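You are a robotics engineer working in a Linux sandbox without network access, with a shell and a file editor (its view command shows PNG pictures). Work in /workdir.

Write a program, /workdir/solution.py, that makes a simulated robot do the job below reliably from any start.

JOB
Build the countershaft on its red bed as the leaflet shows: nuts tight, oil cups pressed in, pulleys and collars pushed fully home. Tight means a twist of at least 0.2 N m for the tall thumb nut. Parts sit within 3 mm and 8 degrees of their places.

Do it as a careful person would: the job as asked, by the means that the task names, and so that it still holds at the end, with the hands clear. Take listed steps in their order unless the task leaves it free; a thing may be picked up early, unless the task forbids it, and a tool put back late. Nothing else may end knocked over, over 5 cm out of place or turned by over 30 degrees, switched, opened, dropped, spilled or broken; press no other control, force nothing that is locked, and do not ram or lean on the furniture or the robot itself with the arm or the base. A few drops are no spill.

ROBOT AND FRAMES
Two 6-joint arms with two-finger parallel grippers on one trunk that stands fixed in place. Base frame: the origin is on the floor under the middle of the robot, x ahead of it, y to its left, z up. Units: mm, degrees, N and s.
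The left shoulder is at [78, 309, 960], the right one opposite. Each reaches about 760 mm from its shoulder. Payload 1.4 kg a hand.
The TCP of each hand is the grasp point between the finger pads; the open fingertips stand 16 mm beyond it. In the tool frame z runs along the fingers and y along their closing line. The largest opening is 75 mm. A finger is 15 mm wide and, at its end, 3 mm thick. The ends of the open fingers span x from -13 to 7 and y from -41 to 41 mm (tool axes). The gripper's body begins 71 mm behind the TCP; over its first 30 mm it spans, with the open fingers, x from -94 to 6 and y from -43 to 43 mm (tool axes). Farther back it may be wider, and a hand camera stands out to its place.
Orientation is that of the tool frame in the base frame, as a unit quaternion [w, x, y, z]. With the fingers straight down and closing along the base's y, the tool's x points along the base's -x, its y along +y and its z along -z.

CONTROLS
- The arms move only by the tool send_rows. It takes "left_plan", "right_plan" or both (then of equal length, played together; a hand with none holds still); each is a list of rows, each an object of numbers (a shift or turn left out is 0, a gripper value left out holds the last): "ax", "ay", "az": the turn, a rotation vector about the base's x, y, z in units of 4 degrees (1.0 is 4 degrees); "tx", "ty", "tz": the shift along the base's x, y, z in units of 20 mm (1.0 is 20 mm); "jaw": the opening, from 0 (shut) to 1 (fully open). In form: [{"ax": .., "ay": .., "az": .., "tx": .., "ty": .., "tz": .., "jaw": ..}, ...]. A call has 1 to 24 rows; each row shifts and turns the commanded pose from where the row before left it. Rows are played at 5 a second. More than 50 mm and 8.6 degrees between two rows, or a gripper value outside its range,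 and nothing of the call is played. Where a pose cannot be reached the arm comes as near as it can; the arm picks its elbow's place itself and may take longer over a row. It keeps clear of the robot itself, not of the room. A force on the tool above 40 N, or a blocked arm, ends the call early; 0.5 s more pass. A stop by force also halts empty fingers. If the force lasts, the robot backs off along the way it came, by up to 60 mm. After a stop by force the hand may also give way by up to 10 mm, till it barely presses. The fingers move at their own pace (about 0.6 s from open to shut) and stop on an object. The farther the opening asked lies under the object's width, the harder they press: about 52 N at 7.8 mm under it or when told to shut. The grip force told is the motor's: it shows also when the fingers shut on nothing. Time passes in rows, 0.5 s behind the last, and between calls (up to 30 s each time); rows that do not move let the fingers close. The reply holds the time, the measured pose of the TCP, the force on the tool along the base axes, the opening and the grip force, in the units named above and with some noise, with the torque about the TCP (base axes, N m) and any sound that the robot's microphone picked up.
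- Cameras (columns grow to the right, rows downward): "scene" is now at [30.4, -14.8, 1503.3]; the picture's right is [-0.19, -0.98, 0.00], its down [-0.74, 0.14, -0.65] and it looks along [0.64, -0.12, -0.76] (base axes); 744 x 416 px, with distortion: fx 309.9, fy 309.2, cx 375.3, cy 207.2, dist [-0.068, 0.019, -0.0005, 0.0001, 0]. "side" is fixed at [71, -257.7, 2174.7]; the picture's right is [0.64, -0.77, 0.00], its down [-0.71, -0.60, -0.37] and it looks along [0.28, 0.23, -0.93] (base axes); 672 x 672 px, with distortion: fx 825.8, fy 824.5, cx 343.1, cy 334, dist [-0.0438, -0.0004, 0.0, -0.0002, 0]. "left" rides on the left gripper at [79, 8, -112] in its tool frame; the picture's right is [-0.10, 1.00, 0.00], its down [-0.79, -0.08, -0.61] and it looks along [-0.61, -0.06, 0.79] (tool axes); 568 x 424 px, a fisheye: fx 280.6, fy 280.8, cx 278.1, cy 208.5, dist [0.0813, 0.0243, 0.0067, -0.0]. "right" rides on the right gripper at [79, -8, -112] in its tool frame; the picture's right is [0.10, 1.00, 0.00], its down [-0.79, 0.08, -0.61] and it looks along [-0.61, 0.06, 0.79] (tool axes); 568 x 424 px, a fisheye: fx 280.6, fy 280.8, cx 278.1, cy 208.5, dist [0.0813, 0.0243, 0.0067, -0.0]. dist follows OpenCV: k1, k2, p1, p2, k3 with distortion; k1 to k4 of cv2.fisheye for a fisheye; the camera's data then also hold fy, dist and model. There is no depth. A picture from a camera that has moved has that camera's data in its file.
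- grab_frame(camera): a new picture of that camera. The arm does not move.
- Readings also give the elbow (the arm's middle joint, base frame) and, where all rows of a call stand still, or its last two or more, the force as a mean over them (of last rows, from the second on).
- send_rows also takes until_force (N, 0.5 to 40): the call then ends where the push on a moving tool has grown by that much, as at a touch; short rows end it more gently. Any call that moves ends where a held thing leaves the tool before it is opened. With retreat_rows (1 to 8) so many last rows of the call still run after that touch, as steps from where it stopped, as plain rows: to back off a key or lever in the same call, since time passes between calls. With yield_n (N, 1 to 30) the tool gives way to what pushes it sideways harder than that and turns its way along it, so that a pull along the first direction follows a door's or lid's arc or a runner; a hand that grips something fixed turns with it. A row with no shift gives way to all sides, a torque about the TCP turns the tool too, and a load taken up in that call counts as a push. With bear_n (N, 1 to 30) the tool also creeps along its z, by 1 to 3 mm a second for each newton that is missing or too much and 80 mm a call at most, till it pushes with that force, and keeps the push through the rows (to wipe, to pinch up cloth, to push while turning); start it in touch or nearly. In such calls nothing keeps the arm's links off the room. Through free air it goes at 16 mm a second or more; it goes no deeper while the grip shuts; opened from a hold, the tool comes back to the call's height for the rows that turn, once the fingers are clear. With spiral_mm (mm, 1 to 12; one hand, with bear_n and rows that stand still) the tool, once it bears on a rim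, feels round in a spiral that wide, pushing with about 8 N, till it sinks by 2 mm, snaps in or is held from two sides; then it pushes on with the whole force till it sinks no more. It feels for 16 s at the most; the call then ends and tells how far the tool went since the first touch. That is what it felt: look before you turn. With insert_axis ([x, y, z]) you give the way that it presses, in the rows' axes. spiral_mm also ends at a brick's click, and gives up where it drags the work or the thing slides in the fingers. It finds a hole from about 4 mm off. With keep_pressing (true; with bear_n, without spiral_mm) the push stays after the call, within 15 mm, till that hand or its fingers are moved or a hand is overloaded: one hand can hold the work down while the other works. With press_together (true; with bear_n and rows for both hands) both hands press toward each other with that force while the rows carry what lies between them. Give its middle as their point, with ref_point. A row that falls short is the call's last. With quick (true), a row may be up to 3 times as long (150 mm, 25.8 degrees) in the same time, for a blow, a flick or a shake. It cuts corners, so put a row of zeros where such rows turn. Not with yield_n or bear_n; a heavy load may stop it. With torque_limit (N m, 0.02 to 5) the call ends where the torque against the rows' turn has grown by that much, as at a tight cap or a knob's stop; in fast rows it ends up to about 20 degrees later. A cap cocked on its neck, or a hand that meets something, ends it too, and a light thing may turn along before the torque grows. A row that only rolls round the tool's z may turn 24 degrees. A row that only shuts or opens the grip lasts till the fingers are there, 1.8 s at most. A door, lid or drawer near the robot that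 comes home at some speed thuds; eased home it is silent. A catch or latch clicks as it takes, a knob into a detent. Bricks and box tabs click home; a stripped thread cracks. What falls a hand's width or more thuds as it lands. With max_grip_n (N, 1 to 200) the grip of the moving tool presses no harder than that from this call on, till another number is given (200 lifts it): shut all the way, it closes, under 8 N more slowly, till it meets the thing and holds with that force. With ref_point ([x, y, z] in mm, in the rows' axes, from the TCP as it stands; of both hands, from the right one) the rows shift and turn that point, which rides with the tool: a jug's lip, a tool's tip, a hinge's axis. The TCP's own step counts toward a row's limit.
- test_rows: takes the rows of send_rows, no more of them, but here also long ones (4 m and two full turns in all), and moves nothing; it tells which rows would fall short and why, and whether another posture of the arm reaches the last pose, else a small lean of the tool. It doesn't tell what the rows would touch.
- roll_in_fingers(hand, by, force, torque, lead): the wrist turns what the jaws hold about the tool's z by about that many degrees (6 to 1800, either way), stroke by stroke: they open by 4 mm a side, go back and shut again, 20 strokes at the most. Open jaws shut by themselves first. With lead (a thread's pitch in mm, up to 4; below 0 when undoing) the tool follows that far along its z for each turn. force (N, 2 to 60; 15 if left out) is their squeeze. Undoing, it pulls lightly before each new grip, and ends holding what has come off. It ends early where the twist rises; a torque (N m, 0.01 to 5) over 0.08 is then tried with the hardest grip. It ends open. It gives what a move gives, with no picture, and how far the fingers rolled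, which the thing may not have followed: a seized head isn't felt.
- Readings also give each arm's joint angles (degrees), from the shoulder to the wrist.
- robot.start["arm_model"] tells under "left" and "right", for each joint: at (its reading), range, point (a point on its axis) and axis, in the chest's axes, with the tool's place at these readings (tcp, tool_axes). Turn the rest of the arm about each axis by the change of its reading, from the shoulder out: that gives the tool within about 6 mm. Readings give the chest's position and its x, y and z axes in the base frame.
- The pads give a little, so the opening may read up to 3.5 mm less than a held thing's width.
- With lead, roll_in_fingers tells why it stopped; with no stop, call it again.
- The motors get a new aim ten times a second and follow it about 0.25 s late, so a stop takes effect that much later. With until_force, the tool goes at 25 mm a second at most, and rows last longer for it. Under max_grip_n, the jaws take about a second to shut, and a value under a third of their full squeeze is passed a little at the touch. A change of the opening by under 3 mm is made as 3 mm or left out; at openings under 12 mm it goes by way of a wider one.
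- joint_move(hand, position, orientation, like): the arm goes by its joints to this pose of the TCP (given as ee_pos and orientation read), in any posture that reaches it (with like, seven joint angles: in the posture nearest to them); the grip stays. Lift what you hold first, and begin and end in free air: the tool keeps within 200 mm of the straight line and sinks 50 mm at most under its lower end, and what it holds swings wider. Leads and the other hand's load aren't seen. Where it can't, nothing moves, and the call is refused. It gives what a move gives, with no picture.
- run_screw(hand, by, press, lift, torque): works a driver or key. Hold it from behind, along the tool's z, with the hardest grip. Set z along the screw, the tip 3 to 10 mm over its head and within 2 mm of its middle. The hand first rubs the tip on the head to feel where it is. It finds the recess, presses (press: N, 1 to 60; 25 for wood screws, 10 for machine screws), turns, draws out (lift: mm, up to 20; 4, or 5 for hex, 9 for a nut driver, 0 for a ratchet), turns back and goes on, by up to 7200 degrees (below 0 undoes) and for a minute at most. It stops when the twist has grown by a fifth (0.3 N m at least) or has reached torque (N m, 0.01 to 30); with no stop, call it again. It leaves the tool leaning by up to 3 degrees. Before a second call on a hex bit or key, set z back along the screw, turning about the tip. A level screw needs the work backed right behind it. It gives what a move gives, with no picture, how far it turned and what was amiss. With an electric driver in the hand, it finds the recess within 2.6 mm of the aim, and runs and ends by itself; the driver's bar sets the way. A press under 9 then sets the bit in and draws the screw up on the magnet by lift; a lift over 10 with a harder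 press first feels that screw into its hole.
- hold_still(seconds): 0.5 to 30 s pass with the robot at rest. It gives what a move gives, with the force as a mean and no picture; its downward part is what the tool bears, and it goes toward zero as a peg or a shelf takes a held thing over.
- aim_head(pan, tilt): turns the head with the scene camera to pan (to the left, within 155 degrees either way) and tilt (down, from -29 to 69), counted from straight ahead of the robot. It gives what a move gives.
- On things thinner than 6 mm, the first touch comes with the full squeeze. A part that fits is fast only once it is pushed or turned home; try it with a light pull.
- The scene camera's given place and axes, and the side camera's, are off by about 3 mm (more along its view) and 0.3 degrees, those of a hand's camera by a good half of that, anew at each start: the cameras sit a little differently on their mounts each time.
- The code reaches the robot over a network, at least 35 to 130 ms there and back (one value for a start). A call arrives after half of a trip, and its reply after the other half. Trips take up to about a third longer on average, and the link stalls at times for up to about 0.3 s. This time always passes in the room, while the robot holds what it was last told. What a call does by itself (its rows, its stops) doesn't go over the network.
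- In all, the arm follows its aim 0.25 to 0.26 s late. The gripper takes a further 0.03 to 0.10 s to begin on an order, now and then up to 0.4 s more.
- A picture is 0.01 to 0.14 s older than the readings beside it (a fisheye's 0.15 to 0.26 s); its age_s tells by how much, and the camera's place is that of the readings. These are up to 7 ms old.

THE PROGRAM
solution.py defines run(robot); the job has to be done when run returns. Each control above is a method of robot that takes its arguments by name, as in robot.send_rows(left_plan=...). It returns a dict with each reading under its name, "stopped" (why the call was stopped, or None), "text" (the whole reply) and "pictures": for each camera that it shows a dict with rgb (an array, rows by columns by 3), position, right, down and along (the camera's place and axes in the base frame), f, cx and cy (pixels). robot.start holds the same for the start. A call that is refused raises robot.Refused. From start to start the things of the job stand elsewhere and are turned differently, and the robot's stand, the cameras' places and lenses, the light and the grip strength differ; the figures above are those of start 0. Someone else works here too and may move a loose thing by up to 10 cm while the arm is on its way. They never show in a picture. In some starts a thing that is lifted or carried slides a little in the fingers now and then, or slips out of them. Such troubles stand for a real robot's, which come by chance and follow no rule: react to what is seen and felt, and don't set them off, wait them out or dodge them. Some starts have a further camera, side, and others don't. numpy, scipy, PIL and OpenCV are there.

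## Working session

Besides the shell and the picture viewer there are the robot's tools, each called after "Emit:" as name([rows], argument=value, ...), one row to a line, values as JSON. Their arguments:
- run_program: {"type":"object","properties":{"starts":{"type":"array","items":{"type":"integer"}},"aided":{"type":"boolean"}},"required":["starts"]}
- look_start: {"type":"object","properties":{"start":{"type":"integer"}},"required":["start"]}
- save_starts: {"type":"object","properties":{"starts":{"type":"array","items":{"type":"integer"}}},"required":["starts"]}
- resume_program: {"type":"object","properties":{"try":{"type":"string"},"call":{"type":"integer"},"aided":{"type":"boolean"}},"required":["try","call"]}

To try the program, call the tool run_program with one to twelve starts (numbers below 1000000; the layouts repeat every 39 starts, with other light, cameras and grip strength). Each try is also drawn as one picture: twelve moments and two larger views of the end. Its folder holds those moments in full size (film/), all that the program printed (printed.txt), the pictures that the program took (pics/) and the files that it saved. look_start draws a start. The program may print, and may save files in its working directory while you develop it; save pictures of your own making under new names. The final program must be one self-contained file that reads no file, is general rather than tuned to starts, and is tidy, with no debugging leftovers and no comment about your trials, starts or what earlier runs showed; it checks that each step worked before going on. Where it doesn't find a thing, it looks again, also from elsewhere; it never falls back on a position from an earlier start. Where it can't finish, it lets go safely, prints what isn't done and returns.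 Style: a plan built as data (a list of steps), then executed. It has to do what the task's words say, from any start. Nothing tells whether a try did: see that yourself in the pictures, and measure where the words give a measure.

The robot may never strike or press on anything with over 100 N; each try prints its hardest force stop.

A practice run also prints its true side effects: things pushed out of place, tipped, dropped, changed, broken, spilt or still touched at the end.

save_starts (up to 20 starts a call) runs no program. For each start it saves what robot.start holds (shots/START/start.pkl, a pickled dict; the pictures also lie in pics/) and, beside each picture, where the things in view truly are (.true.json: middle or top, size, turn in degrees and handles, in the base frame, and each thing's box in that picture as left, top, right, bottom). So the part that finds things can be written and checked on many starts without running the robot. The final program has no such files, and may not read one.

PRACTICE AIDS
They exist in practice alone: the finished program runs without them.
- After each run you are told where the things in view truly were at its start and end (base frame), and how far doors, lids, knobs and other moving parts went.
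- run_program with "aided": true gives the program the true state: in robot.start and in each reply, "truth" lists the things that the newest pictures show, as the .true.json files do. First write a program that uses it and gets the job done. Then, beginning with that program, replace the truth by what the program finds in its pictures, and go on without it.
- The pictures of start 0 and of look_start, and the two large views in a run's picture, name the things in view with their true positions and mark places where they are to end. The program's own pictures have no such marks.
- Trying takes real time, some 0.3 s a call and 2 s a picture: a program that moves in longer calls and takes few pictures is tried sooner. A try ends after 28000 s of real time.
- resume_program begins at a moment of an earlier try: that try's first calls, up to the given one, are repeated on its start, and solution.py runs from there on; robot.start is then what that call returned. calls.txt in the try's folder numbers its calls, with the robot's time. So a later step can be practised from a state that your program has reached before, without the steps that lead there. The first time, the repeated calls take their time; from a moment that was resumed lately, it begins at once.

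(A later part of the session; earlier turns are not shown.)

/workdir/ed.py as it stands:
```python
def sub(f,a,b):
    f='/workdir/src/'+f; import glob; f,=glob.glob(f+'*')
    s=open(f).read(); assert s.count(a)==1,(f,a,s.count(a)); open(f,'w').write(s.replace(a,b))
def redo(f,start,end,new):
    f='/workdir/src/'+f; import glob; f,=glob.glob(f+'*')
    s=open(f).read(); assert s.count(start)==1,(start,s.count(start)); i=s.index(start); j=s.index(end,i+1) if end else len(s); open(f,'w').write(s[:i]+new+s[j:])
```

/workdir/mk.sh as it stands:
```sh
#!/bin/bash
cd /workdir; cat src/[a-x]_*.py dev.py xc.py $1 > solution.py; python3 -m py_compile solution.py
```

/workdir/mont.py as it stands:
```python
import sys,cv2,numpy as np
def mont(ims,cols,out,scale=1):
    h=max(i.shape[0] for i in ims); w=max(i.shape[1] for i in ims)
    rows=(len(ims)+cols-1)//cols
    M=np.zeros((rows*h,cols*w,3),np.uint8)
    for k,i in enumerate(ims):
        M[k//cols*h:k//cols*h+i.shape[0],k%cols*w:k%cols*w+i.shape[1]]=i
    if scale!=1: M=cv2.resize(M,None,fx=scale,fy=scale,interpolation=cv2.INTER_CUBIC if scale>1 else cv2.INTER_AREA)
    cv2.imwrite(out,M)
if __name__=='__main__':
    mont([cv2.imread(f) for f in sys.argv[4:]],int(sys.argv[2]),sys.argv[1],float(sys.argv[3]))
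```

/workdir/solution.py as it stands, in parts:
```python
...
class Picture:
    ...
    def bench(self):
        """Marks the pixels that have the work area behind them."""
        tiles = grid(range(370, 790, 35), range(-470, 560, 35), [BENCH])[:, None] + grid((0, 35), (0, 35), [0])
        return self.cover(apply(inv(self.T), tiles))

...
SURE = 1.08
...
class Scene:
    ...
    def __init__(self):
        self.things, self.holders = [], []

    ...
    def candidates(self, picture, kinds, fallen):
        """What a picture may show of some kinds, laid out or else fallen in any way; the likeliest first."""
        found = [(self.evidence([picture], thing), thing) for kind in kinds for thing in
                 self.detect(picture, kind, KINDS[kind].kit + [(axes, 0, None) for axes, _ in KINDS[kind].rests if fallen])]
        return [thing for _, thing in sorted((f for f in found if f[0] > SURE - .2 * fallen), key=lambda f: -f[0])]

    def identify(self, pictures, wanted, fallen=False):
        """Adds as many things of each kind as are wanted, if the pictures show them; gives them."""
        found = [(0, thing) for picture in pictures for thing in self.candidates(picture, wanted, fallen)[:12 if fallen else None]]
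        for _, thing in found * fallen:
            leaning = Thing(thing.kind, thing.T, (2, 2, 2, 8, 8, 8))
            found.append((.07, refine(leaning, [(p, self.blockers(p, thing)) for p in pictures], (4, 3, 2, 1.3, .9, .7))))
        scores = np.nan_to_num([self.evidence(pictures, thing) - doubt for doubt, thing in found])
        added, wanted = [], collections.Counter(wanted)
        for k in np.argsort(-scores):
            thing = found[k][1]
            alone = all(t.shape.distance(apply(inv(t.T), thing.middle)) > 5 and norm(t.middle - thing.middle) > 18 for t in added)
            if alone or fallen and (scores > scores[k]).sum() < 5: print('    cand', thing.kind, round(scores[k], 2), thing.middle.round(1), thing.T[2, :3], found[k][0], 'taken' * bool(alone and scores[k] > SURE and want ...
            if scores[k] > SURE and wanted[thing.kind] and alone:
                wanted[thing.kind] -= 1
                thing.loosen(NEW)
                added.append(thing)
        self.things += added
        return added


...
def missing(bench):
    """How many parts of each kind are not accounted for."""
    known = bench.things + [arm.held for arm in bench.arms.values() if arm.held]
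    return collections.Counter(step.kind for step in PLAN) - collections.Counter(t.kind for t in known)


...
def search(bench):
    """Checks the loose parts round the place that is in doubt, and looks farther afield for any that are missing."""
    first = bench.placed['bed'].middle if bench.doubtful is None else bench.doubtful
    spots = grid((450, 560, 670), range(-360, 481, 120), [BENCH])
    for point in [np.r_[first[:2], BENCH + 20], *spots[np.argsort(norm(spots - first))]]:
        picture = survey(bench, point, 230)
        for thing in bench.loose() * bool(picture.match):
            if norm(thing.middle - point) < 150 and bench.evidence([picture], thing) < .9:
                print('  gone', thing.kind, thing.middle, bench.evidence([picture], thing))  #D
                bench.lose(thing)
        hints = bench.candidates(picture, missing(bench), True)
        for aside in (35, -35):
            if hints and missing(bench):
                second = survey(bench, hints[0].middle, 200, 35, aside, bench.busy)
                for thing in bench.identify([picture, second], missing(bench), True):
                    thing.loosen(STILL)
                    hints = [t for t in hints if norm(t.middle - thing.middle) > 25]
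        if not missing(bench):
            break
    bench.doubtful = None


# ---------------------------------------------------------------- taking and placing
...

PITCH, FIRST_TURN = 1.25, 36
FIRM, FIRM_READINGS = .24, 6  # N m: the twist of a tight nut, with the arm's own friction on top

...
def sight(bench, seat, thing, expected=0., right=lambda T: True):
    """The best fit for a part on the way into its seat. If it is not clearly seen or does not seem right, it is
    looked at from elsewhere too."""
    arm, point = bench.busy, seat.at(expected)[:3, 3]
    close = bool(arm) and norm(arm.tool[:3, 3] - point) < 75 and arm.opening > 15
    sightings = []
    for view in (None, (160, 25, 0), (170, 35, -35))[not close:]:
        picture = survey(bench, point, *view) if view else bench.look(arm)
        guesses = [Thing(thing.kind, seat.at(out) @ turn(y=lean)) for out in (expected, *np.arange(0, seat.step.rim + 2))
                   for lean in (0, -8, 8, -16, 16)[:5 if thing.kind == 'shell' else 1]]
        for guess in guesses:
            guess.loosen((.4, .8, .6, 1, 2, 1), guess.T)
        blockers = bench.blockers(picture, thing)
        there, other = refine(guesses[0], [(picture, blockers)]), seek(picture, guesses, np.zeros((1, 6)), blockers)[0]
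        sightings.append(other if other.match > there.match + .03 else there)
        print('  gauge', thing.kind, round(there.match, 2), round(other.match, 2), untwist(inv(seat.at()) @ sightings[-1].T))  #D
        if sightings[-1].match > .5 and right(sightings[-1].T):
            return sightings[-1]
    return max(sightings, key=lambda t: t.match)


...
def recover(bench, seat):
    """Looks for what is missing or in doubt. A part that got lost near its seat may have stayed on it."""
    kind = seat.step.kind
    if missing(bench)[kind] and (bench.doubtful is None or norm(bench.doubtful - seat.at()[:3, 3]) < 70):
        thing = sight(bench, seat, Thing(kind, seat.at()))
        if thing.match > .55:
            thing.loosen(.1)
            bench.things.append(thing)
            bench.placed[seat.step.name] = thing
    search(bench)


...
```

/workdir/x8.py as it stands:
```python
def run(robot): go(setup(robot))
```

View /workdir/v/m.jpg

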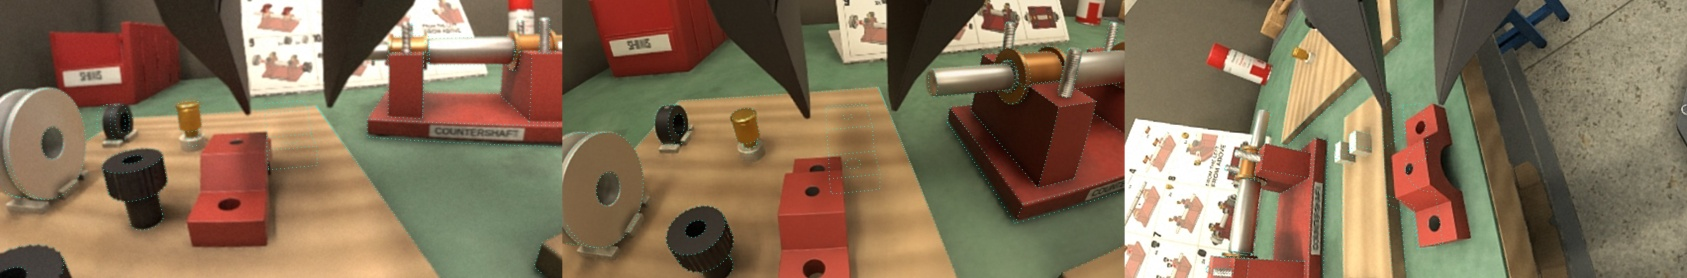

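```bash
cd /workdir && cat > e5.py <<'E'
from ed import *
sub('i',"sightings[-1].match > .5 and","sightings[-1].match > CLEAR and")
sub('i',"        if thing.match > .55:","        if thing.match > CLEAR:")
sub('i',"PITCH, FIRST_TURN = 1.25, 36\n","CLEAR = .52  # the match of a part that is clearly seen\nPITCH, FIRST_TURN = 1.25, 36\n")
sub('f',"self.things, self.holders = [], []","self.things, self.holders, self.sure = [], [], SURE")
sub('f',"f[0] > SURE - .2","f[0] > self.sure - .2")
sub('f',"bool(alone and scores[k] > SURE","bool(alone and scores[k] > self.sure")
sub('f',"if scores[k] > SURE and","if scores[k] > self.sure and")
sub('h',"    bench.doubtful = None\n\n","    bench.doubtful, bench.sure = None, max(bench.sure - .05, .9) if missing(bench) else SURE\n\n")
sub('h','''and looks farther afield for any that are missing."""''','''and looks farther afield for any that are missing.
    After a search in vain, less evidence will do."""''')
E
python3 e5.py; cat > final.sh <<'E'
#!/bin/bash
cd /workdir; cat src/[a-x]_*.py | grep -v '#D$' > solution.py; python3 -m py_compile solution.py; wc -l solution.py
E
chmod +x final.sh; python3 plancheck.py 15 26 | cut -c1-700; ./mk.sh x8.py
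```

```text
15 [625.  55. -11.] 7s low l -5 t36/36 | low r -7 t51/51 | sha l -6 t31/41 | upp l -5 t32/33 | upp r -7 t48/48 | cap l -5 t36/36 | cap r -7 t51/51 | nut l -7 t50/50 swl61/102 | nut l -5 t35/34 swl44/114 | nut r -7 t55/54 swr61/90 | nut r -5 t40/40 swr61/120 | oil l -5 t40/40 pk-4.0 | oil r -6 t45/45 pk-4.5 | spa l -3 t0/29 pk-1.5 | vee l -4 t14/35 pk-1.5 | fla r -3 t4/34 pk0.0 | col l -5 t35/35 pk-1.5 | col r -4 t24/34 pk0.0
26 [606.  48.   8.] 7s low l -4 t29/29 | low r -6 t42/42 | sha l -4 t17/33 | upp l -4 t30/30 | upp r -6 t39/39 | cap l -5 t39/39 | cap r -6 t42/42 | nut l -6 t40/40 swl52/114 | nut l -4 t25/25 swl32/120 | nut r -7 t50/50 swr61/90 | nut r -6 t40/40 swr52/114 | oil l -4 t29/29 pk-3.5 | oil r -6 t45/45 pk-4.5 | spa l -2 t10/14 pk0.0 | vee l -3 t19/19 pk0.0 | fla r -3 t4/34 pk-1.3 | col l -4 t30/19 pk0.0 | col r -4 t24/34 pk-1.5
```

Emit:
run_program(starts=[15,16,17,19,20,21,23,26], aided=true)

```text
start 15: the program ran to its end; ended at 456 s after 278 calls; force stops 0; side effects: cs cap1 is still touched; picture: runs/046_start15/film.png
truly, at the start (base frame, mm): countershaft bed middle [625.0, 55.0, 786.0], turned -101.0 degrees; bearing shell middle [465.0, 212.0, 765.0], turned -90.0 degrees; bearing shell middle [530.0, 212.0, 761.0], turned -90.0 degrees; bearing cap middle [615.0, 212.0, 765.0], turned -90.0 degrees; bearing shell middle [470.0, -153.0, 765.0], turned -89.0 degrees; bearing shell middle [535.0, -152.0, 761.0], turned -89.0 degrees; bearing cap middle [620.0, -151.0, 765.0], turned -89.0 degrees; stepped countershaft middle [476.0, 28.0, 774.0], turned -97.0 degrees; brass spacer ring middle [465.0, 348.0, 765.0], turned -90.0 degrees; vee pulley middle [551.0, 348.0, 781.0], turned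 -90.0 degrees; black stop collar middle [636.0, 348.0, 767.0], turned -90.0 degrees; flanged belt pulley middle [507.0, -289.0, 779.0], turned -89.0 degrees; black stop collar middle [608.0, -287.0, 767.0], turned -89.0 degrees; tall thumb nut middle [465.0, 280.0, 766.0], turned -90.0 degrees; tall thumb nut middle [530.0, 280.0, 766.0], turned -90.0 degrees; oil cup middle [615.0, 280.0, 769.0], turned -90.0 degrees
truly, at the end (base frame, mm): countershaft bed middle [623.0, 53.0, 786.0], turned -102.0 degrees; bearing shell middle [635.0, 108.0, 797.0], turned -102.0 degrees; bearing shell middle [633.0, 108.0, 814.0], turned -102.0 degrees; bearing cap middle [634.0, 107.0, 819.0], turned -101.0 degrees; bearing shell middle [611.0, 0.0, 797.0], turned -102.0 degrees; bearing shell middle [611.0, -2.0, 815.0], turned -101.0 degrees; bearing cap middle [612.0, -2.0, 833.0], turned -102.0 degrees; stepped countershaft middle [623.0, 55.0, 805.0], turned -102.0 degrees; brass spacer ring middle [465.0, 348.0, 765.0], turned -90.0 degrees; vee pulley middle [551.0, 348.0, 781.0], turned -90.0 degrees; black stop collar middle [636.0, 348.0, 767.0], turned -90.0 degrees; flanged belt pulley middle [507.0, -289.0, 779.0], turned -89.0 degrees; black stop collar middle [608.0, -287.0, 767.0], turned -89.0 degrees; tall thumb nut middle [465.0, 280.0, 766.0], turned -90.0 degrees; tall thumb nut middle [530.0, 280.0, 766.0], turned -90.0 degrees; oil cup middle [615.0, 280.0, 769.0], turned -90.0 degrees
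TROUBLE right cap c 247 look 65 the cap is not seated
TROUBLE right cap c 263 look 69 something is in the way of the right arm
TROUBLE right cap c 264 look 69 something is in the way of the right arm
TROUBLE right cap c 265 look 69 something is in the way of the right arm
TROUBLE right cap c 266 look 69 something is in the way of the right arm
TROUBLE right cap c 267 look 69 something is in the way of the right arm
TROUBLE right cap c 268 look 69 something is in the way of the right arm
TROUBLE right cap c 269 look 69 something is in the way of the right arm
GAVE UP right cap
TROUBLE clear c 270 look 69 something is in the way of the right arm
TROUBLE clear c 271 look 69 something is in the way of the right arm
TROUBLE clear c 272 look 69 something is in the way of the right arm
TROUBLE clear c 273 look 69 something is in the way of the right arm
TROUBLE clear c 274 look 69 something is in the way of the right arm
TROUBLE clear c 275 look 69 something is in the way of the right arm
TROUBLE clear c 276 look 69 something is in the way of the right arm
TROUBLE clear c 277 look 69 something is in the way of the right arm
end: real 990 cpu 88 calls 278 pics 69 MB 462

start 16: the program ran to its end; ended at 2459 s after 1323 calls; force stops 0; side effects: none; picture: runs/046_start16/film.png
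truly, at the start (base frame, mm): countershaft bed middle [621.0, 56.0, 786.0], turned -74.0 degrees; bearing shell middle [465.0, 212.0, 765.0], turned -90.0 degrees; bearing shell middle [530.0, 212.0, 761.0], turned -90.0 degrees; bearing cap middle [615.0, 212.0, 765.0], turned -90.0 degrees; bearing shell middle [465.0, -152.0, 765.0], turned -90.0 degrees; bearing shell middle [530.0, -152.0, 761.0], turned -90.0 degrees; bearing cap middle [615.0, -152.0, 765.0], turned -90.0 degrees; stepped countershaft middle [480.0, 30.0, 774.0], turned -90.0 degrees; brass spacer ring middle [465.0, 348.0, 765.0], turned -90.0 degrees; vee pulley middle [551.0, 348.0, 781.0], turned -90.0 degrees; black stop collar middle [636.0, 348.0, 767.0], turned -90.0 degrees; flanged belt pulley middle [499.0, -288.0, 779.0], turned -90.0 degrees; black stop collar middle [600.0, -288.0, 767.0], turned -90.0 degrees; tall thumb nut middle [465.0, 280.0, 766.0], turned -90.0 degrees; tall thumb nut middle [530.0, 280.0, 766.0], turned -90.0 degrees; oil cup middle [615.0, 280.0, 769.0], turned -90.0 degrees
truly, at the end (base frame, mm): countershaft bed middle [621.0, 56.0, 786.0], turned -74.0 degrees; bearing shell middle [605.0, 108.0, 797.0], turned -74.0 degrees; bearing shell middle [607.0, 109.0, 814.0], turned -74.0 degrees; bearing cap middle [605.0, 109.0, 819.0], turned -74.0 degrees; bearing shell middle [635.0, 3.0, 797.0], turned -74.0 degrees; bearing shell middle [637.0, 4.0, 814.0], turned -74.0 degrees; bearing cap middle [636.0, 3.0, 819.0], turned -74.0 degrees; stepped countershaft middle [621.0, 56.0, 805.0], turned -74.0 degrees; brass spacer ring middle [599.0, 131.0, 805.0], turned -74.0 degrees; vee pulley middle [595.0, 146.0, 805.0], turned -74.0 degrees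; black stop collar middle [591.0, 161.0, 805.0], turned -74.0 degrees; flanged belt pulley middle [645.0, -28.0, 805.0], turned -74.0 degrees; black stop collar middle [651.0, -48.0, 805.0], turned -74.0 degrees; tall thumb nut middle [635.0, 117.0, 832.0], turned -106.0 degrees; tall thumb nut middle [577.0, 100.0, 832.0], turned -107.0 degrees; oil cup middle [605.0, 109.0, 841.0], turned -95.0 degrees
TROUBLE left cap c 230 look 63 the cap is not seated
end: real 4697 cpu 176 calls 1323 pics 208 MB 466

start 17: the program ran to its end; ended at 2282 s after 1215 calls; force stops 0; side effects: none; picture: runs/046_start17/film.png
truly, at the start (base frame, mm): countershaft bed middle [586.0, 58.0, 786.0], turned -92.0 degrees; bearing shell middle [465.0, 212.0, 765.0], turned -90.0 degrees; bearing shell middle [530.0, 212.0, 761.0], turned -90.0 degrees; bearing cap middle [615.0, 212.0, 765.0], turned -90.0 degrees; bearing shell middle [465.0, -152.0, 765.0], turned -90.0 degrees; bearing shell middle [530.0, -152.0, 761.0], turned -90.0 degrees; bearing cap middle [615.0, -152.0, 765.0], turned -90.0 degrees; stepped countershaft middle [480.0, 30.0, 774.0], turned -90.0 degrees; brass spacer ring middle [465.0, 348.0, 765.0], turned -90.0 degrees; vee pulley middle [551.0, 348.0, 781.0], turned -90.0 degrees; black stop collar middle [636.0, 348.0, 767.0], turned -90.0 degrees; flanged belt pulley middle [499.0, -288.0, 779.0], turned -90.0 degrees; black stop collar middle [600.0, -288.0, 767.0], turned -90.0 degrees; tall thumb nut middle [465.0, 280.0, 766.0], turned -90.0 degrees; tall thumb nut middle [530.0, 280.0, 766.0], turned -90.0 degrees; oil cup middle [615.0, 280.0, 769.0], turned -90.0 degrees
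truly, at the end (base frame, mm): countershaft bed middle [586.0, 58.0, 786.0], turned -92.0 degrees; bearing shell middle [589.0, 113.0, 797.0], turned -92.0 degrees; bearing shell middle [586.0, 113.0, 814.0], turned -92.0 degrees; bearing cap middle [587.0, 112.0, 819.0], turned -92.0 degrees; bearing shell middle [585.0, 3.0, 797.0], turned -92.0 degrees; bearing shell middle [582.0, 3.0, 814.0], turned -92.0 degrees; bearing cap middle [583.0, 3.0, 819.0], turned -93.0 degrees; stepped countershaft middle [586.0, 59.0, 805.0], turned -92.0 degrees; brass spacer ring middle [589.0, 137.0, 805.0], turned -92.0 degrees; vee pulley middle [589.0, 152.0, 805.0], turned -92.0 degrees; black stop collar middle [590.0, 168.0, 805.0], turned -92.0 degrees; flanged belt pulley middle [582.0, -29.0, 805.0], turned -92.0 degrees; black stop collar middle [581.0, -50.0, 805.0], turned -92.0 degrees; tall thumb nut middle [558.0, 114.0, 832.0], turned -111.0 degrees; tall thumb nut middle [618.0, 112.0, 832.0], turned -110.0 degrees; oil cup middle [587.0, 112.0, 841.0], turned -92.0 degrees
TROUBLE right collar c 1186 look 197 the collar is not home
end: real 4371 cpu 174 calls 1215 pics 201 MB 473

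start 19: the program ran to its end; ended at 2509 s after 1306 calls; force stops 0; side effects: none; picture: runs/046_start19/film.png
truly, at the start (base frame, mm): countershaft bed middle [634.0, 50.0, 786.0], turned -97.0 degrees; bearing shell middle [465.0, 212.0, 765.0], turned -90.0 degrees; bearing shell middle [530.0, 212.0, 761.0], turned -90.0 degrees; bearing cap middle [615.0, 212.0, 765.0], turned -90.0 degrees; bearing shell middle [465.0, -152.0, 765.0], turned -90.0 degrees; bearing shell middle [530.0, -152.0, 761.0], turned -90.0 degrees; bearing cap middle [615.0, -152.0, 765.0], turned -90.0 degrees; stepped countershaft middle [477.0, 28.0, 774.0], turned -93.0 degrees; brass spacer ring middle [465.0, 348.0, 765.0], turned -90.0 degrees; vee pulley middle [551.0, 348.0, 781.0], turned -90.0 degrees; black stop collar middle [636.0, 348.0, 767.0], turned -90.0 degrees; flanged belt pulley middle [499.0, -288.0, 779.0], turned -90.0 degrees; black stop collar middle [600.0, -288.0, 767.0], turned -90.0 degrees; tall thumb nut middle [465.0, 280.0, 766.0], turned -90.0 degrees; tall thumb nut middle [530.0, 280.0, 766.0], turned -90.0 degrees; oil cup middle [615.0, 280.0, 769.0], turned -90.0 degrees
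truly, at the end (base frame, mm): countershaft bed middle [634.0, 50.0, 786.0], turned -96.0 degrees; bearing shell middle [639.0, 105.0, 797.0], turned -96.0 degrees; bearing shell middle [641.0, 105.0, 814.0], turned -96.0 degrees; bearing cap middle [640.0, 104.0, 819.0], turned -96.0 degrees; bearing shell middle [629.0, -5.0, 797.0], turned -96.0 degrees; bearing shell middle [627.0, -4.0, 814.0], turned -96.0 degrees; bearing cap middle [628.0, -5.0, 819.0], turned -97.0 degrees; stepped countershaft middle [634.0, 50.0, 805.0], turned -96.0 degrees; brass spacer ring middle [643.0, 128.0, 805.0], turned -96.0 degrees; vee pulley middle [645.0, 143.0, 805.0], turned -96.0 degrees; black stop collar middle [646.0, 159.0, 805.0], turned -96.0 degrees; flanged belt pulley middle [624.0, -37.0, 805.0], turned -96.0 degrees; black stop collar middle [622.0, -58.0, 805.0], turned -96.0 degrees; tall thumb nut middle [610.0, 108.0, 832.0], turned -105.0 degrees; tall thumb nut middle [670.0, 101.0, 832.0], turned -113.0 degrees; oil cup middle [640.0, 104.0, 841.0], turned -90.0 degrees
TROUBLE right lower shell c 75 look 23 stopped in row 5 (right hand): the held thing left the tool; the commanded pose is now the
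TROUBLE shaft c 128 look 36 stopped in row 4 (left hand): the held thing left the tool; the commanded pose is now the 
TROUBLE left rear nut c 339 look 82 stopped in row 13 (left hand): the held thing left the tool; the commanded pose is now the
TROUBLE left front nut c 501 look 101 stopped in row 6 (left hand): the held thing left the tool; the commanded pose is now the 
TROUBLE right front nut c 967 look 144 stopped in row 18 (right hand): the held thing left the tool; the commanded pose is now th
end: real 4473 cpu 220 calls 1306 pics 214 MB 469

start 20: the program ran to its end; ended at 2372 s after 1131 calls; force stops 0; side effects: none; picture: runs/046_start20/film.png
truly, at the start (base frame, mm): countershaft bed middle [628.0, -1.0, 786.0], turned -81.0 degrees; bearing shell middle [465.0, 212.0, 765.0], turned -90.0 degrees; bearing shell middle [530.0, 212.0, 761.0], turned -90.0 degrees; bearing cap middle [615.0, 212.0, 765.0], turned -90.0 degrees; bearing shell middle [465.0, -152.0, 765.0], turned -90.0 degrees; bearing shell middle [530.0, -152.0, 761.0], turned -90.0 degrees; bearing cap middle [615.0, -152.0, 765.0], turned -90.0 degrees; stepped countershaft middle [499.0, 33.0, 774.0], turned -89.0 degrees; brass spacer ring middle [465.0, 348.0, 765.0], turned -90.0 degrees; vee pulley middle [551.0, 348.0, 781.0], turned -90.0 degrees; black stop collar middle [636.0, 348.0, 767.0], turned -90.0 degrees; flanged belt pulley middle [499.0, -288.0, 779.0], turned -90.0 degrees; black stop collar middle [600.0, -288.0, 767.0], turned -90.0 degrees; tall thumb nut middle [465.0, 280.0, 766.0], turned -90.0 degrees; tall thumb nut middle [530.0, 280.0, 766.0], turned -90.0 degrees; oil cup middle [615.0, 280.0, 769.0], turned -90.0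 degrees
truly, at the end (base frame, mm): countershaft bed middle [628.0, -1.0, 786.0], turned -81.0 degrees; bearing shell middle [618.0, 53.0, 797.0], turned -81.0 degrees; bearing shell middle [620.0, 53.0, 814.0], turned -80.0 degrees; bearing cap middle [619.0, 53.0, 819.0], turned -80.0 degrees; bearing shell middle [635.0, -55.0, 797.0], turned -81.0 degrees; bearing shell middle [638.0, -55.0, 814.0], turned 99.0 degrees; bearing cap middle [637.0, -55.0, 819.0], turned -81.0 degrees; stepped countershaft middle [628.0, -1.0, 805.0], turned -81.0 degrees; brass spacer ring middle [615.0, 77.0, 805.0], turned -81.0 degrees; vee pulley middle [613.0, 92.0, 805.0], turned -81.0 degrees; black stop collar middle [610.0, 108.0, 805.0], turned -81.0 degrees; flanged belt pulley middle [642.0, -87.0, 805.0], turned -81.0 degrees; black stop collar middle [645.0, -108.0, 805.0], turned -81.0 degrees; tall thumb nut middle [589.0, 48.0, 832.0], turned -115.0 degrees; tall thumb nut middle [649.0, 58.0, 832.0], turned -106.0 degrees; oil cup middle [619.0, 53.0, 841.0], turned -89.0 degrees
TROUBLE right upper shell c 165 look 45 stopped in row 6 (right hand): the held thing left the tool; the commanded pose is now the
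TROUBLE right upper shell c 250 look 67 the upper shell is no longer where it was
end: real 4326 cpu 237 calls 1131 pics 214 MB 484

start 21: the program ran to its end; ended at 2910 s after 1536 calls; force stops 0; side effects: none; picture: runs/046_start21/film.png
truly, at the start (base frame, mm): countershaft bed middle [620.0, 52.0, 786.0], turned -79.0 degrees; bearing shell middle [465.0, 212.0, 765.0], turned -90.0 degrees; bearing shell middle [530.0, 212.0, 761.0], turned -90.0 degrees; bearing cap middle [615.0, 212.0, 765.0], turned -90.0 degrees; bearing shell middle [465.0, -152.0, 765.0], turned -90.0 degrees; bearing shell middle [530.0, -152.0, 761.0], turned -90.0 degrees; bearing cap middle [615.0, -152.0, 765.0], turned -90.0 degrees; stepped countershaft middle [487.0, 31.0, 774.0], turned -101.0 degrees; brass spacer ring middle [465.0, 348.0, 765.0], turned -90.0 degrees; vee pulley middle [551.0, 348.0, 781.0], turned -90.0 degrees; black stop collar middle [636.0, 348.0, 767.0], turned -90.0 degrees; flanged belt pulley middle [499.0, -288.0, 779.0], turned -90.0 degrees; black stop collar middle [600.0, -288.0, 767.0], turned -90.0 degrees; tall thumb nut middle [465.0, 280.0, 766.0], turned -90.0 degrees; tall thumb nut middle [530.0, 280.0, 766.0], turned -90.0 degrees; oil cup middle [615.0, 280.0, 769.0], turned -90.0 degrees
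truly, at the end (base frame, mm): countershaft bed middle [620.0, 52.0, 786.0], turned -79.0 degrees; bearing shell middle [629.0, -2.0, 797.0], turned -79.0 degrees; bearing shell middle [611.0, 106.0, 814.0], turned -79.0 degrees; bearing cap middle [610.0, 106.0, 819.0], turned -79.0 degrees; bearing shell middle [609.0, 106.0, 797.0], turned -79.0 degrees; bearing shell middle [631.0, -1.0, 814.0], turned -80.0 degrees; bearing cap middle [630.0, -2.0, 819.0], turned -80.0 degrees; stepped countershaft middle [620.0, 53.0, 805.0], turned -79.0 degrees; brass spacer ring middle [606.0, 130.0, 805.0], turned -79.0 degrees; vee pulley middle [603.0, 145.0, 805.0], turned -79.0 degrees; black stop collar middle [600.0, 160.0, 805.0], turned -79.0 degrees; flanged belt pulley middle [636.0, -34.0, 805.0], turned -79.0 degrees; black stop collar middle [640.0, -54.0, 805.0], turned -79.0 degrees; tall thumb nut middle [580.0, 101.0, 832.0], turned -114.0 degrees; tall thumb nut middle [639.0, 112.0, 832.0], turned -115.0 degrees; oil cup middle [610.0, 106.0, 841.0], turned -95.0 degrees
TROUBLE left lower shell c 131 look 36 the lower shell does not go in
TROUBLE left lower shell c 154 look 39 the lower shell is no longer where it was
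TROUBLE left lower shell c 177 look 46 the lower shell has shifted too far in the fingers
TROUBLE left lower shell c 196 look 49 the lower shell is no longer where it was
TROUBLE right lower shell c 246 look 62 stopped in row 4 (left hand): the held thing left the tool; the commanded pose is now the 
TROUBLE right lower shell c 258 look 65 the lower shell is no longer where it was
TROUBLE right lower shell c 296 look 74 the lower shell is no longer where it was
TROUBLE left cap c 466 look 110 stopped in row 6 (left hand): the held thing left the tool; the commanded pose is now the 
TROUBLE left collar c 1385 look 232 stopped in row 6 (left hand): the held thing left the tool; the commanded pose is now the 
end: real 5057 cpu 260 calls 1536 pics 254 MB 471

start 23: the program ran to its end; ended at 2241 s after 1164 calls; force stops 0; side effects: none; picture: runs/046_start23/film.png
truly, at the start (base frame, mm): countershaft bed middle [609.0, 7.0, 786.0], turned -83.0 degrees; bearing shell middle [465.0, 212.0, 765.0], turned -90.0 degrees; bearing shell middle [530.0, 212.0, 761.0], turned -90.0 degrees; bearing cap middle [615.0, 212.0, 765.0], turned -90.0 degrees; bearing shell middle [468.0, -152.0, 765.0], turned -91.0 degrees; bearing shell middle [533.0, -153.0, 761.0], turned -91.0 degrees; bearing cap middle [618.0, -154.0, 765.0], turned -91.0 degrees; stepped countershaft middle [495.0, 34.0, 774.0], turned -89.0 degrees; brass spacer ring middle [465.0, 348.0, 765.0], turned -90.0 degrees; vee pulley middle [551.0, 348.0, 781.0], turned -90.0 degrees; black stop collar middle [636.0, 348.0, 767.0], turned -90.0 degrees; flanged belt pulley middle [500.0, -288.0, 779.0], turned -91.0 degrees; black stop collar middle [601.0, -290.0, 767.0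], turned -91.0 degrees; tall thumb nut middle [465.0, 280.0, 766.0], turned -90.0 degrees; tall thumb nut middle [530.0, 280.0, 766.0], turned -90.0 degrees; oil cup middle [615.0, 280.0, 769.0], turned -90.0 degrees
truly, at the end (base frame, mm): countershaft bed middle [609.0, 7.0, 786.0], turned -83.0 degrees; bearing shell middle [603.0, 62.0, 797.0], turned -83.0 degrees; bearing shell middle [601.0, 61.0, 814.0], turned -83.0 degrees; bearing cap middle [602.0, 62.0, 819.0], turned -83.0 degrees; bearing shell middle [617.0, -47.0, 797.0], turned -83.0 degrees; bearing shell middle [615.0, -47.0, 814.0], turned -83.0 degrees; bearing cap middle [616.0, -47.0, 819.0], turned -83.0 degrees; stepped countershaft middle [609.0, 7.0, 805.0], turned -83.0 degrees; brass spacer ring middle [599.0, 85.0, 805.0], turned -83.0 degrees; vee pulley middle [597.0, 100.0, 805.0], turned -83.0 degrees; black stop collar middle [595.0, 116.0, 805.0], turned -83.0 degrees; flanged belt pulley middle [620.0, -79.0, 805.0], turned -83.0 degrees; black stop collar middle [623.0, -100.0, 805.0], turned -83.0 degrees; tall thumb nut middle [632.0, 66.0, 832.0], turned -101.0 degrees; tall thumb nut middle [572.0, 58.0, 832.0], turned -118.0 degrees; oil cup middle [602.0, 62.0, 841.0], turned -97.0 degrees
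TROUBLE right front nut c 676 look 110 stopped in row 12 (right hand): the held thing left the tool; the commanded pose is now th
TROUBLE left vee pulley c 956 look 156 stopped in row 6 (left hand): the held thing left the tool; the commanded pose is now the 
end: real 4174 cpu 184 calls 1164 pics 198 MB 492

start 26: the program ran to its end; ended at 2587 s after 1375 calls; force stops 0; side effects: none; picture: runs/046_start26/film.png
truly, at the start (base frame, mm): countershaft bed middle [606.0, 48.0, 786.0], turned -82.0 degrees; bearing shell middle [463.0, 216.0, 765.0], turned -92.0 degrees; bearing shell middle [528.0, 214.0, 761.0], turned -92.0 degrees; bearing cap middle [613.0, 211.0, 765.0], turned -92.0 degrees; bearing shell middle [472.0, -153.0, 765.0], turned -90.0 degrees; bearing shell middle [537.0, -153.0, 761.0], turned -90.0 degrees; bearing cap middle [622.0, -154.0, 765.0], turned -90.0 degrees; stepped countershaft middle [463.0, 31.0, 774.0], turned -89.0 degrees; brass spacer ring middle [468.0, 352.0, 765.0], turned -92.0 degrees; vee pulley middle [554.0, 349.0, 781.0], turned -92.0 degrees; black stop collar middle [638.0, 346.0, 767.0], turned -92.0 degrees; flanged belt pulley middle [506.0, -289.0, 779.0], turned -90.0 degrees; black stop collar middle [607.0, -289.0, 767.0], turned -90.0 degrees; tall thumb nut middle [466.0, 284.0, 766.0], turned -92.0 degrees; tall thumb nut middle [531.0, 282.0, 766.0], turned -92.0 degrees; oil cup middle [616.0, 278.0, 769.0], turned -92.0 degrees
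truly, at the end (base frame, mm): countershaft bed middle [606.0, 48.0, 786.0], turned -82.0 degrees; bearing shell middle [598.0, 103.0, 797.0], turned -82.0 degrees; bearing shell middle [600.0, 103.0, 814.0], turned -82.0 degrees; bearing cap middle [599.0, 103.0, 819.0], turned -82.0 degrees; bearing shell middle [615.0, -6.0, 797.0], turned -82.0 degrees; bearing shell middle [612.0, -6.0, 814.0], turned -82.0 degrees; bearing cap middle [614.0, -6.0, 819.0], turned -82.0 degrees; stepped countershaft middle [606.0, 49.0, 805.0], turned -82.0 degrees; brass spacer ring middle [596.0, 127.0, 805.0], turned -82.0 degrees; vee pulley middle [594.0, 142.0, 805.0], turned -82.0 degrees; black stop collar middle [592.0, 158.0, 805.0], turned -82.0 degrees; flanged belt pulley middle [618.0, -38.0, 805.0], turned -82.0 degrees; black stop collar middle [621.0, -59.0, 805.0], turned -82.0 degrees; tall thumb nut middle [629.0, 107.0, 832.0], turned -111.0 degrees; tall thumb nut middle [569.0, 99.0, 832.0], turned -105.0 degrees; oil cup middle [599.0, 103.0, 841.0], turned -94.0 degrees
TROUBLE left cap c 233 look 59 the cap is not seated
TROUBLE left cap c 269 look 67 the cap is not seated
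TROUBLE left cap c 303 look 75 the cap is not seated
TROUBLE left cap c 336 look 83 the cap is not seated
TROUBLE left cap c 371 look 92 the cap is not seated
TROUBLE left cap c 407 look 100 the cap is not seated
end: real 4790 cpu 195 calls 1375 pics 242 MB 468
```

```bash
cd /workdir; for r in 046_start15 046_start16 046_start26; do echo "#### $r"; awk '/^== left upper/{p=1} /^== left rear/{p=0} p' runs/$r/log.txt | egrep "^==|peck|laid|shove|gauge|^[a-z]" | sed 's/ \+/ /g; s/score.*//; s/\([0-9]\.[0-9]\)[0-9]/\1/g' | cut -c1-110 | head -44; done
```

```text
#### 046_start15
== left upper shell left 
 peck 0 -7.1 [ 0.2 0. -0. ] part [ 0.5 1.4 -0.7 -0.0 0.1 0.1 ]
 laid [-0.4 1.3 1.1 0. 0.1 -0.1]
 shove [ 0.2 -1.5 -0.8 -0.1 0.0 0.1]
 shoved [-0.1 -0.9 -0.4 -0.2 -0.0 0.0] 38.3
 gauge upper shell 0.6 0.6 [ 0.2 -0.0 0.2 0.0 -0.3 0.5]
== right upper shell right 
 peck 1 -6.2 [-0.0 -0.6 0. ] part [-0.3 -2.1 0.0 -0.2 0.4 -0.1]
 laid [ 0.1 -1.3 0.5 0.1 0.2 0.2]
 shove [ 1.1 -7.3 1.8 2.1 0.3 0.7]
 shoved [ 1.1 -8.8 1.7 2.6 0.3 0.7] 49.3
 gauge upper shell 0.5 0.5 [ 0.0 0.2 0.1 0.2 -1.1 -0.4]
== left cap left 
 peck 0 -8.0 [-0.0 0.2 -0. ] part [-0.0 0.2 18.0 0.3 0.8 -0.0]
 laid [-0.3 -0.1 -0.7 0.1 1.0 0.3]
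 gauge cap 0.5 0.5 [-0.1 -0.0 -0.2 0.5 -0.4 0.2]
== right cap right 
 peck 2 -10.7 [-0.4 -0.3 0. ] part [-0.4 -0.3 15.2 -0.1 1.3 0. ]
 laid [ 0.3 1.2 7.5 -0.1 0.7 0.0]
 gauge cap 0.3 0.6 [ 0.1 -0.1 6.7 4.2 0.5 -0.9]
 gauge cap 0.2 0.7 [ 0.1 0.4 6.8 5.5 0.9 -0.2]
 gauge cap 0.2 0.7 [ 0.2 0.5 6.6 5.7 0.2 -0.1]
right cap: the cap is not seated
== right cap right 
right cap: something is in the way of the right arm
right cap: something is in the way of the right arm
right cap: something is in the way of the right arm
right cap: something is in the way of the right arm
right cap: something is in the way of the right arm
right cap: something is in the way of the right arm
right cap: something is in the way of the right arm
clear: something is in the way of the right arm
clear: something is in the way of the right arm
clear: something is in the way of the right arm
clear: something is in the way of the right arm
clear: something is in the way of the right arm
clear: something is in the way of the right arm
clear: something is in the way of the right arm
clear: something is in the way of the right arm
#### 046_start16
== left upper shell left 
 peck 0 -6.6 [-0.3 1.0 -0. ] part [-0.7 2.4 -0.3 0.2 0.0 0.3]
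 laid [-0.6 1.8 0.3 -0.1 -0.1 -0.2]
 shove [ 1.0 7.4 1.2 -1.6 0.3 -0.7]
 shoved [ 0.8 8.5 1.0 -1.9 0.2 -0.8] 49.5
 gauge upper shell 0.5 0.5 [ 0.1 0. -0.1 -0.4 -1.0 1.1]
== right upper shell right 
 peck 0 -4.5 [-0.4 -0.5 0. ] part [-0.0 -2.0 1.8 -0.2 0.1 -0.0]
 laid [ 0.0 -1.1 0.3 0.1 0.1 -0.0]
 shove [-0.7 3.1 0.6 0.1 -0.4 -0.2]
 shoved [-0.8 3.1 0.6 0.1 -0.4 -0.4] 41.5
 gauge upper shell 0.7 0.7 [ 0.1 -0.0 0.0 0.1 -1.2 -0.4]
== left cap left 
 peck 1 -10.2 [-0.8 0.4 -0. ] part [-0.8 0.4 15.7 -0.0 0.7 0.3 ]
 laid [ 0.3 -1.1 8.1 -0.3 0.2 0.2]
 gauge cap 0.3 0.7 [ 0.2 0.0 6.8 -4.5 0.3 0.7]
 gauge cap 0.3 0.8 [ 0.2 -0.4 6.8 -5.7 0.5 0.0]
 gauge cap 0.3 0.7 [ 0.2 -0.3 7.3 -5.7 0.5 -0.0]
left cap: the cap is not seated
== left cap left 
 peck 1 -12.4 [-1.0 0.3 -0. ] part [-1.0 0.3 13.5 0.1 1. 0.4]
 laid [-0.5 0.4 -0.7 0.4 0.8 0.2]
 gauge cap 0.7 0.7 [-0.0 0.3 0.2 0.1 -1.2 -0.0]
== right cap right 
 peck 1 -12.7 [-0.4 -0.2 -0. ] part [-0.4 -0.2 13.3 -0.5 1.2 -0.2]
 laid [-0.7 0.8 -1.0 -0.0 1.5 -0.3]
 gauge cap 0.7 0.7 [-0.0 0.1 -0.0 -0.3 -0.2 -0.5]
#### 046_start26
== left upper shell left 
 peck 0 -6.6 [ 0.0 0.2 -0. ] part [-0.1 1.7 -0.2 0.0 -0.0 0.3]
 laid [-0.2 1.6 -0.0 0.0 -0.0 -0.3]
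 shove [ 0.1 6.9 0.3 -1.5 0.1 -0.9]
 shoved [ 0.2 8.5 0.2 -1.8 0.1 -1.0] 49.3
 gauge upper shell 0.5 0.4 [ 0.1 -0.3 0.1 -0.5 0.0 0.9]
 gauge upper shell 0.5 0.5 [ 0.4 0.0 0.1 0.4 -0.5 0.5 ]
== right upper shell right 
 peck 0 -6.5 [-0.2 0.9 -0. ] part [-0.0 -0.5 -0.2 0.0 -0.0 0.0]
 laid [ 0.0 -0.1 0.8 -0.0 -0.0 -0.1]
 shove [ 1.1 3.4 2.1 -0.0 0.2 -0.4]
 shoved [ 0.6 3.9 1.7 -0.1 0.0 -0.4] 41.3
 gauge upper shell 0.6 0.7 [ 0.2 0.4 0.5 0.1 -16.2 0.3]
 gauge upper shell 0.6 0.6 [ 0.3 0.7 0.5 -0.4 -0.1 -0.5]
== left cap left 
 peck 2 -13.1 [-0.5 0.2 -0. ] part [-0.5 0.2 12.8 0.6 1.4 0.3 ]
 laid [-0.2 -0.1 8.3 0.6 1.0 0.3]
 gauge cap 0.3 0.7 [ 0.3 -0.8 6.5 -5.4 0.4 0.0]
 gauge cap 0.2 0.7 [-0.1 -0.5 7.2 -5.8 0.7 0.0]
left cap: the cap is not seated
== left cap left 
 peck 2 -12.0 [-1.3 0.3 -0. ] part [-1.3 0.3 14.0 0.7 1.2 0.2]
 laid [-0.0 0.0 8.5 0.5 0.8 0.4]
 gauge cap 0.3 0.7 [ 0.4 -0.6 6.8 -5.2 0.3 0.1]
 gauge cap 0.2 0.7 [ 0.2 -0.4 7.2 -5.7 0.3 0.1]
left cap: the cap is not seated
== left cap left 
 peck 2 -11.1 [-0.7 0.3 -0. ] part [-0.7 0.3 14.9 0.3 1.4 0.1]
 laid [ 0.2 -0.4 8.3 0.3 1.2 0.2]
 gauge cap 0.3 0.7 [ 0.4 -0.5 6.9 -5.0 0.4 0.0]
 gauge cap 0.2 0.7 [ 0.2 -0.5 7.1 -5.8 0.4 0.2]
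left cap: the cap is not seated
== left cap left 
 peck 1 -11.5 [-1.0 0.2 -0. ] part [-1.0 0.2 14.4 0.6 1.5 0.2 ]
 laid [-0.5 -0.3 8.4 0.6 1.3 0.3]
 gauge cap 0.3 0.7 [ 0.1 -0.6 6.5 -5.5 0.2 0.1]
 gauge cap 0.2 0.7 [-0.2 -0.5 7.2 -5.8 0.5 0.2]
left cap: the cap is not seated
== left cap left 
 peck 2 -10.8 [-1.4 0.3 0. ] part [-1.4 0.3 15.1 0.2 1.3 0.1]
 laid [-0.3 -0.2 8.7 0.4 1.0 0.1]
 gauge cap 0.3 0.6 [ 0.1 -0.1 6.8 -4.4 0.6 0.8 ]
 gauge cap 0.3 0.7 [ 0.4 -0.5 6.8 -5.3 0.5 0.1]
 gauge cap 0.2 0.7 [ 0.1 -0.5 7.3 -5.7 0.6 0.2]
```

```bash
cd /workdir && python3 mont.py v/m.jpg 3 0.36 runs/046_start15/o6[459].jpg runs/046_start26/o5[789].jpg
```

```text
(no output)
```

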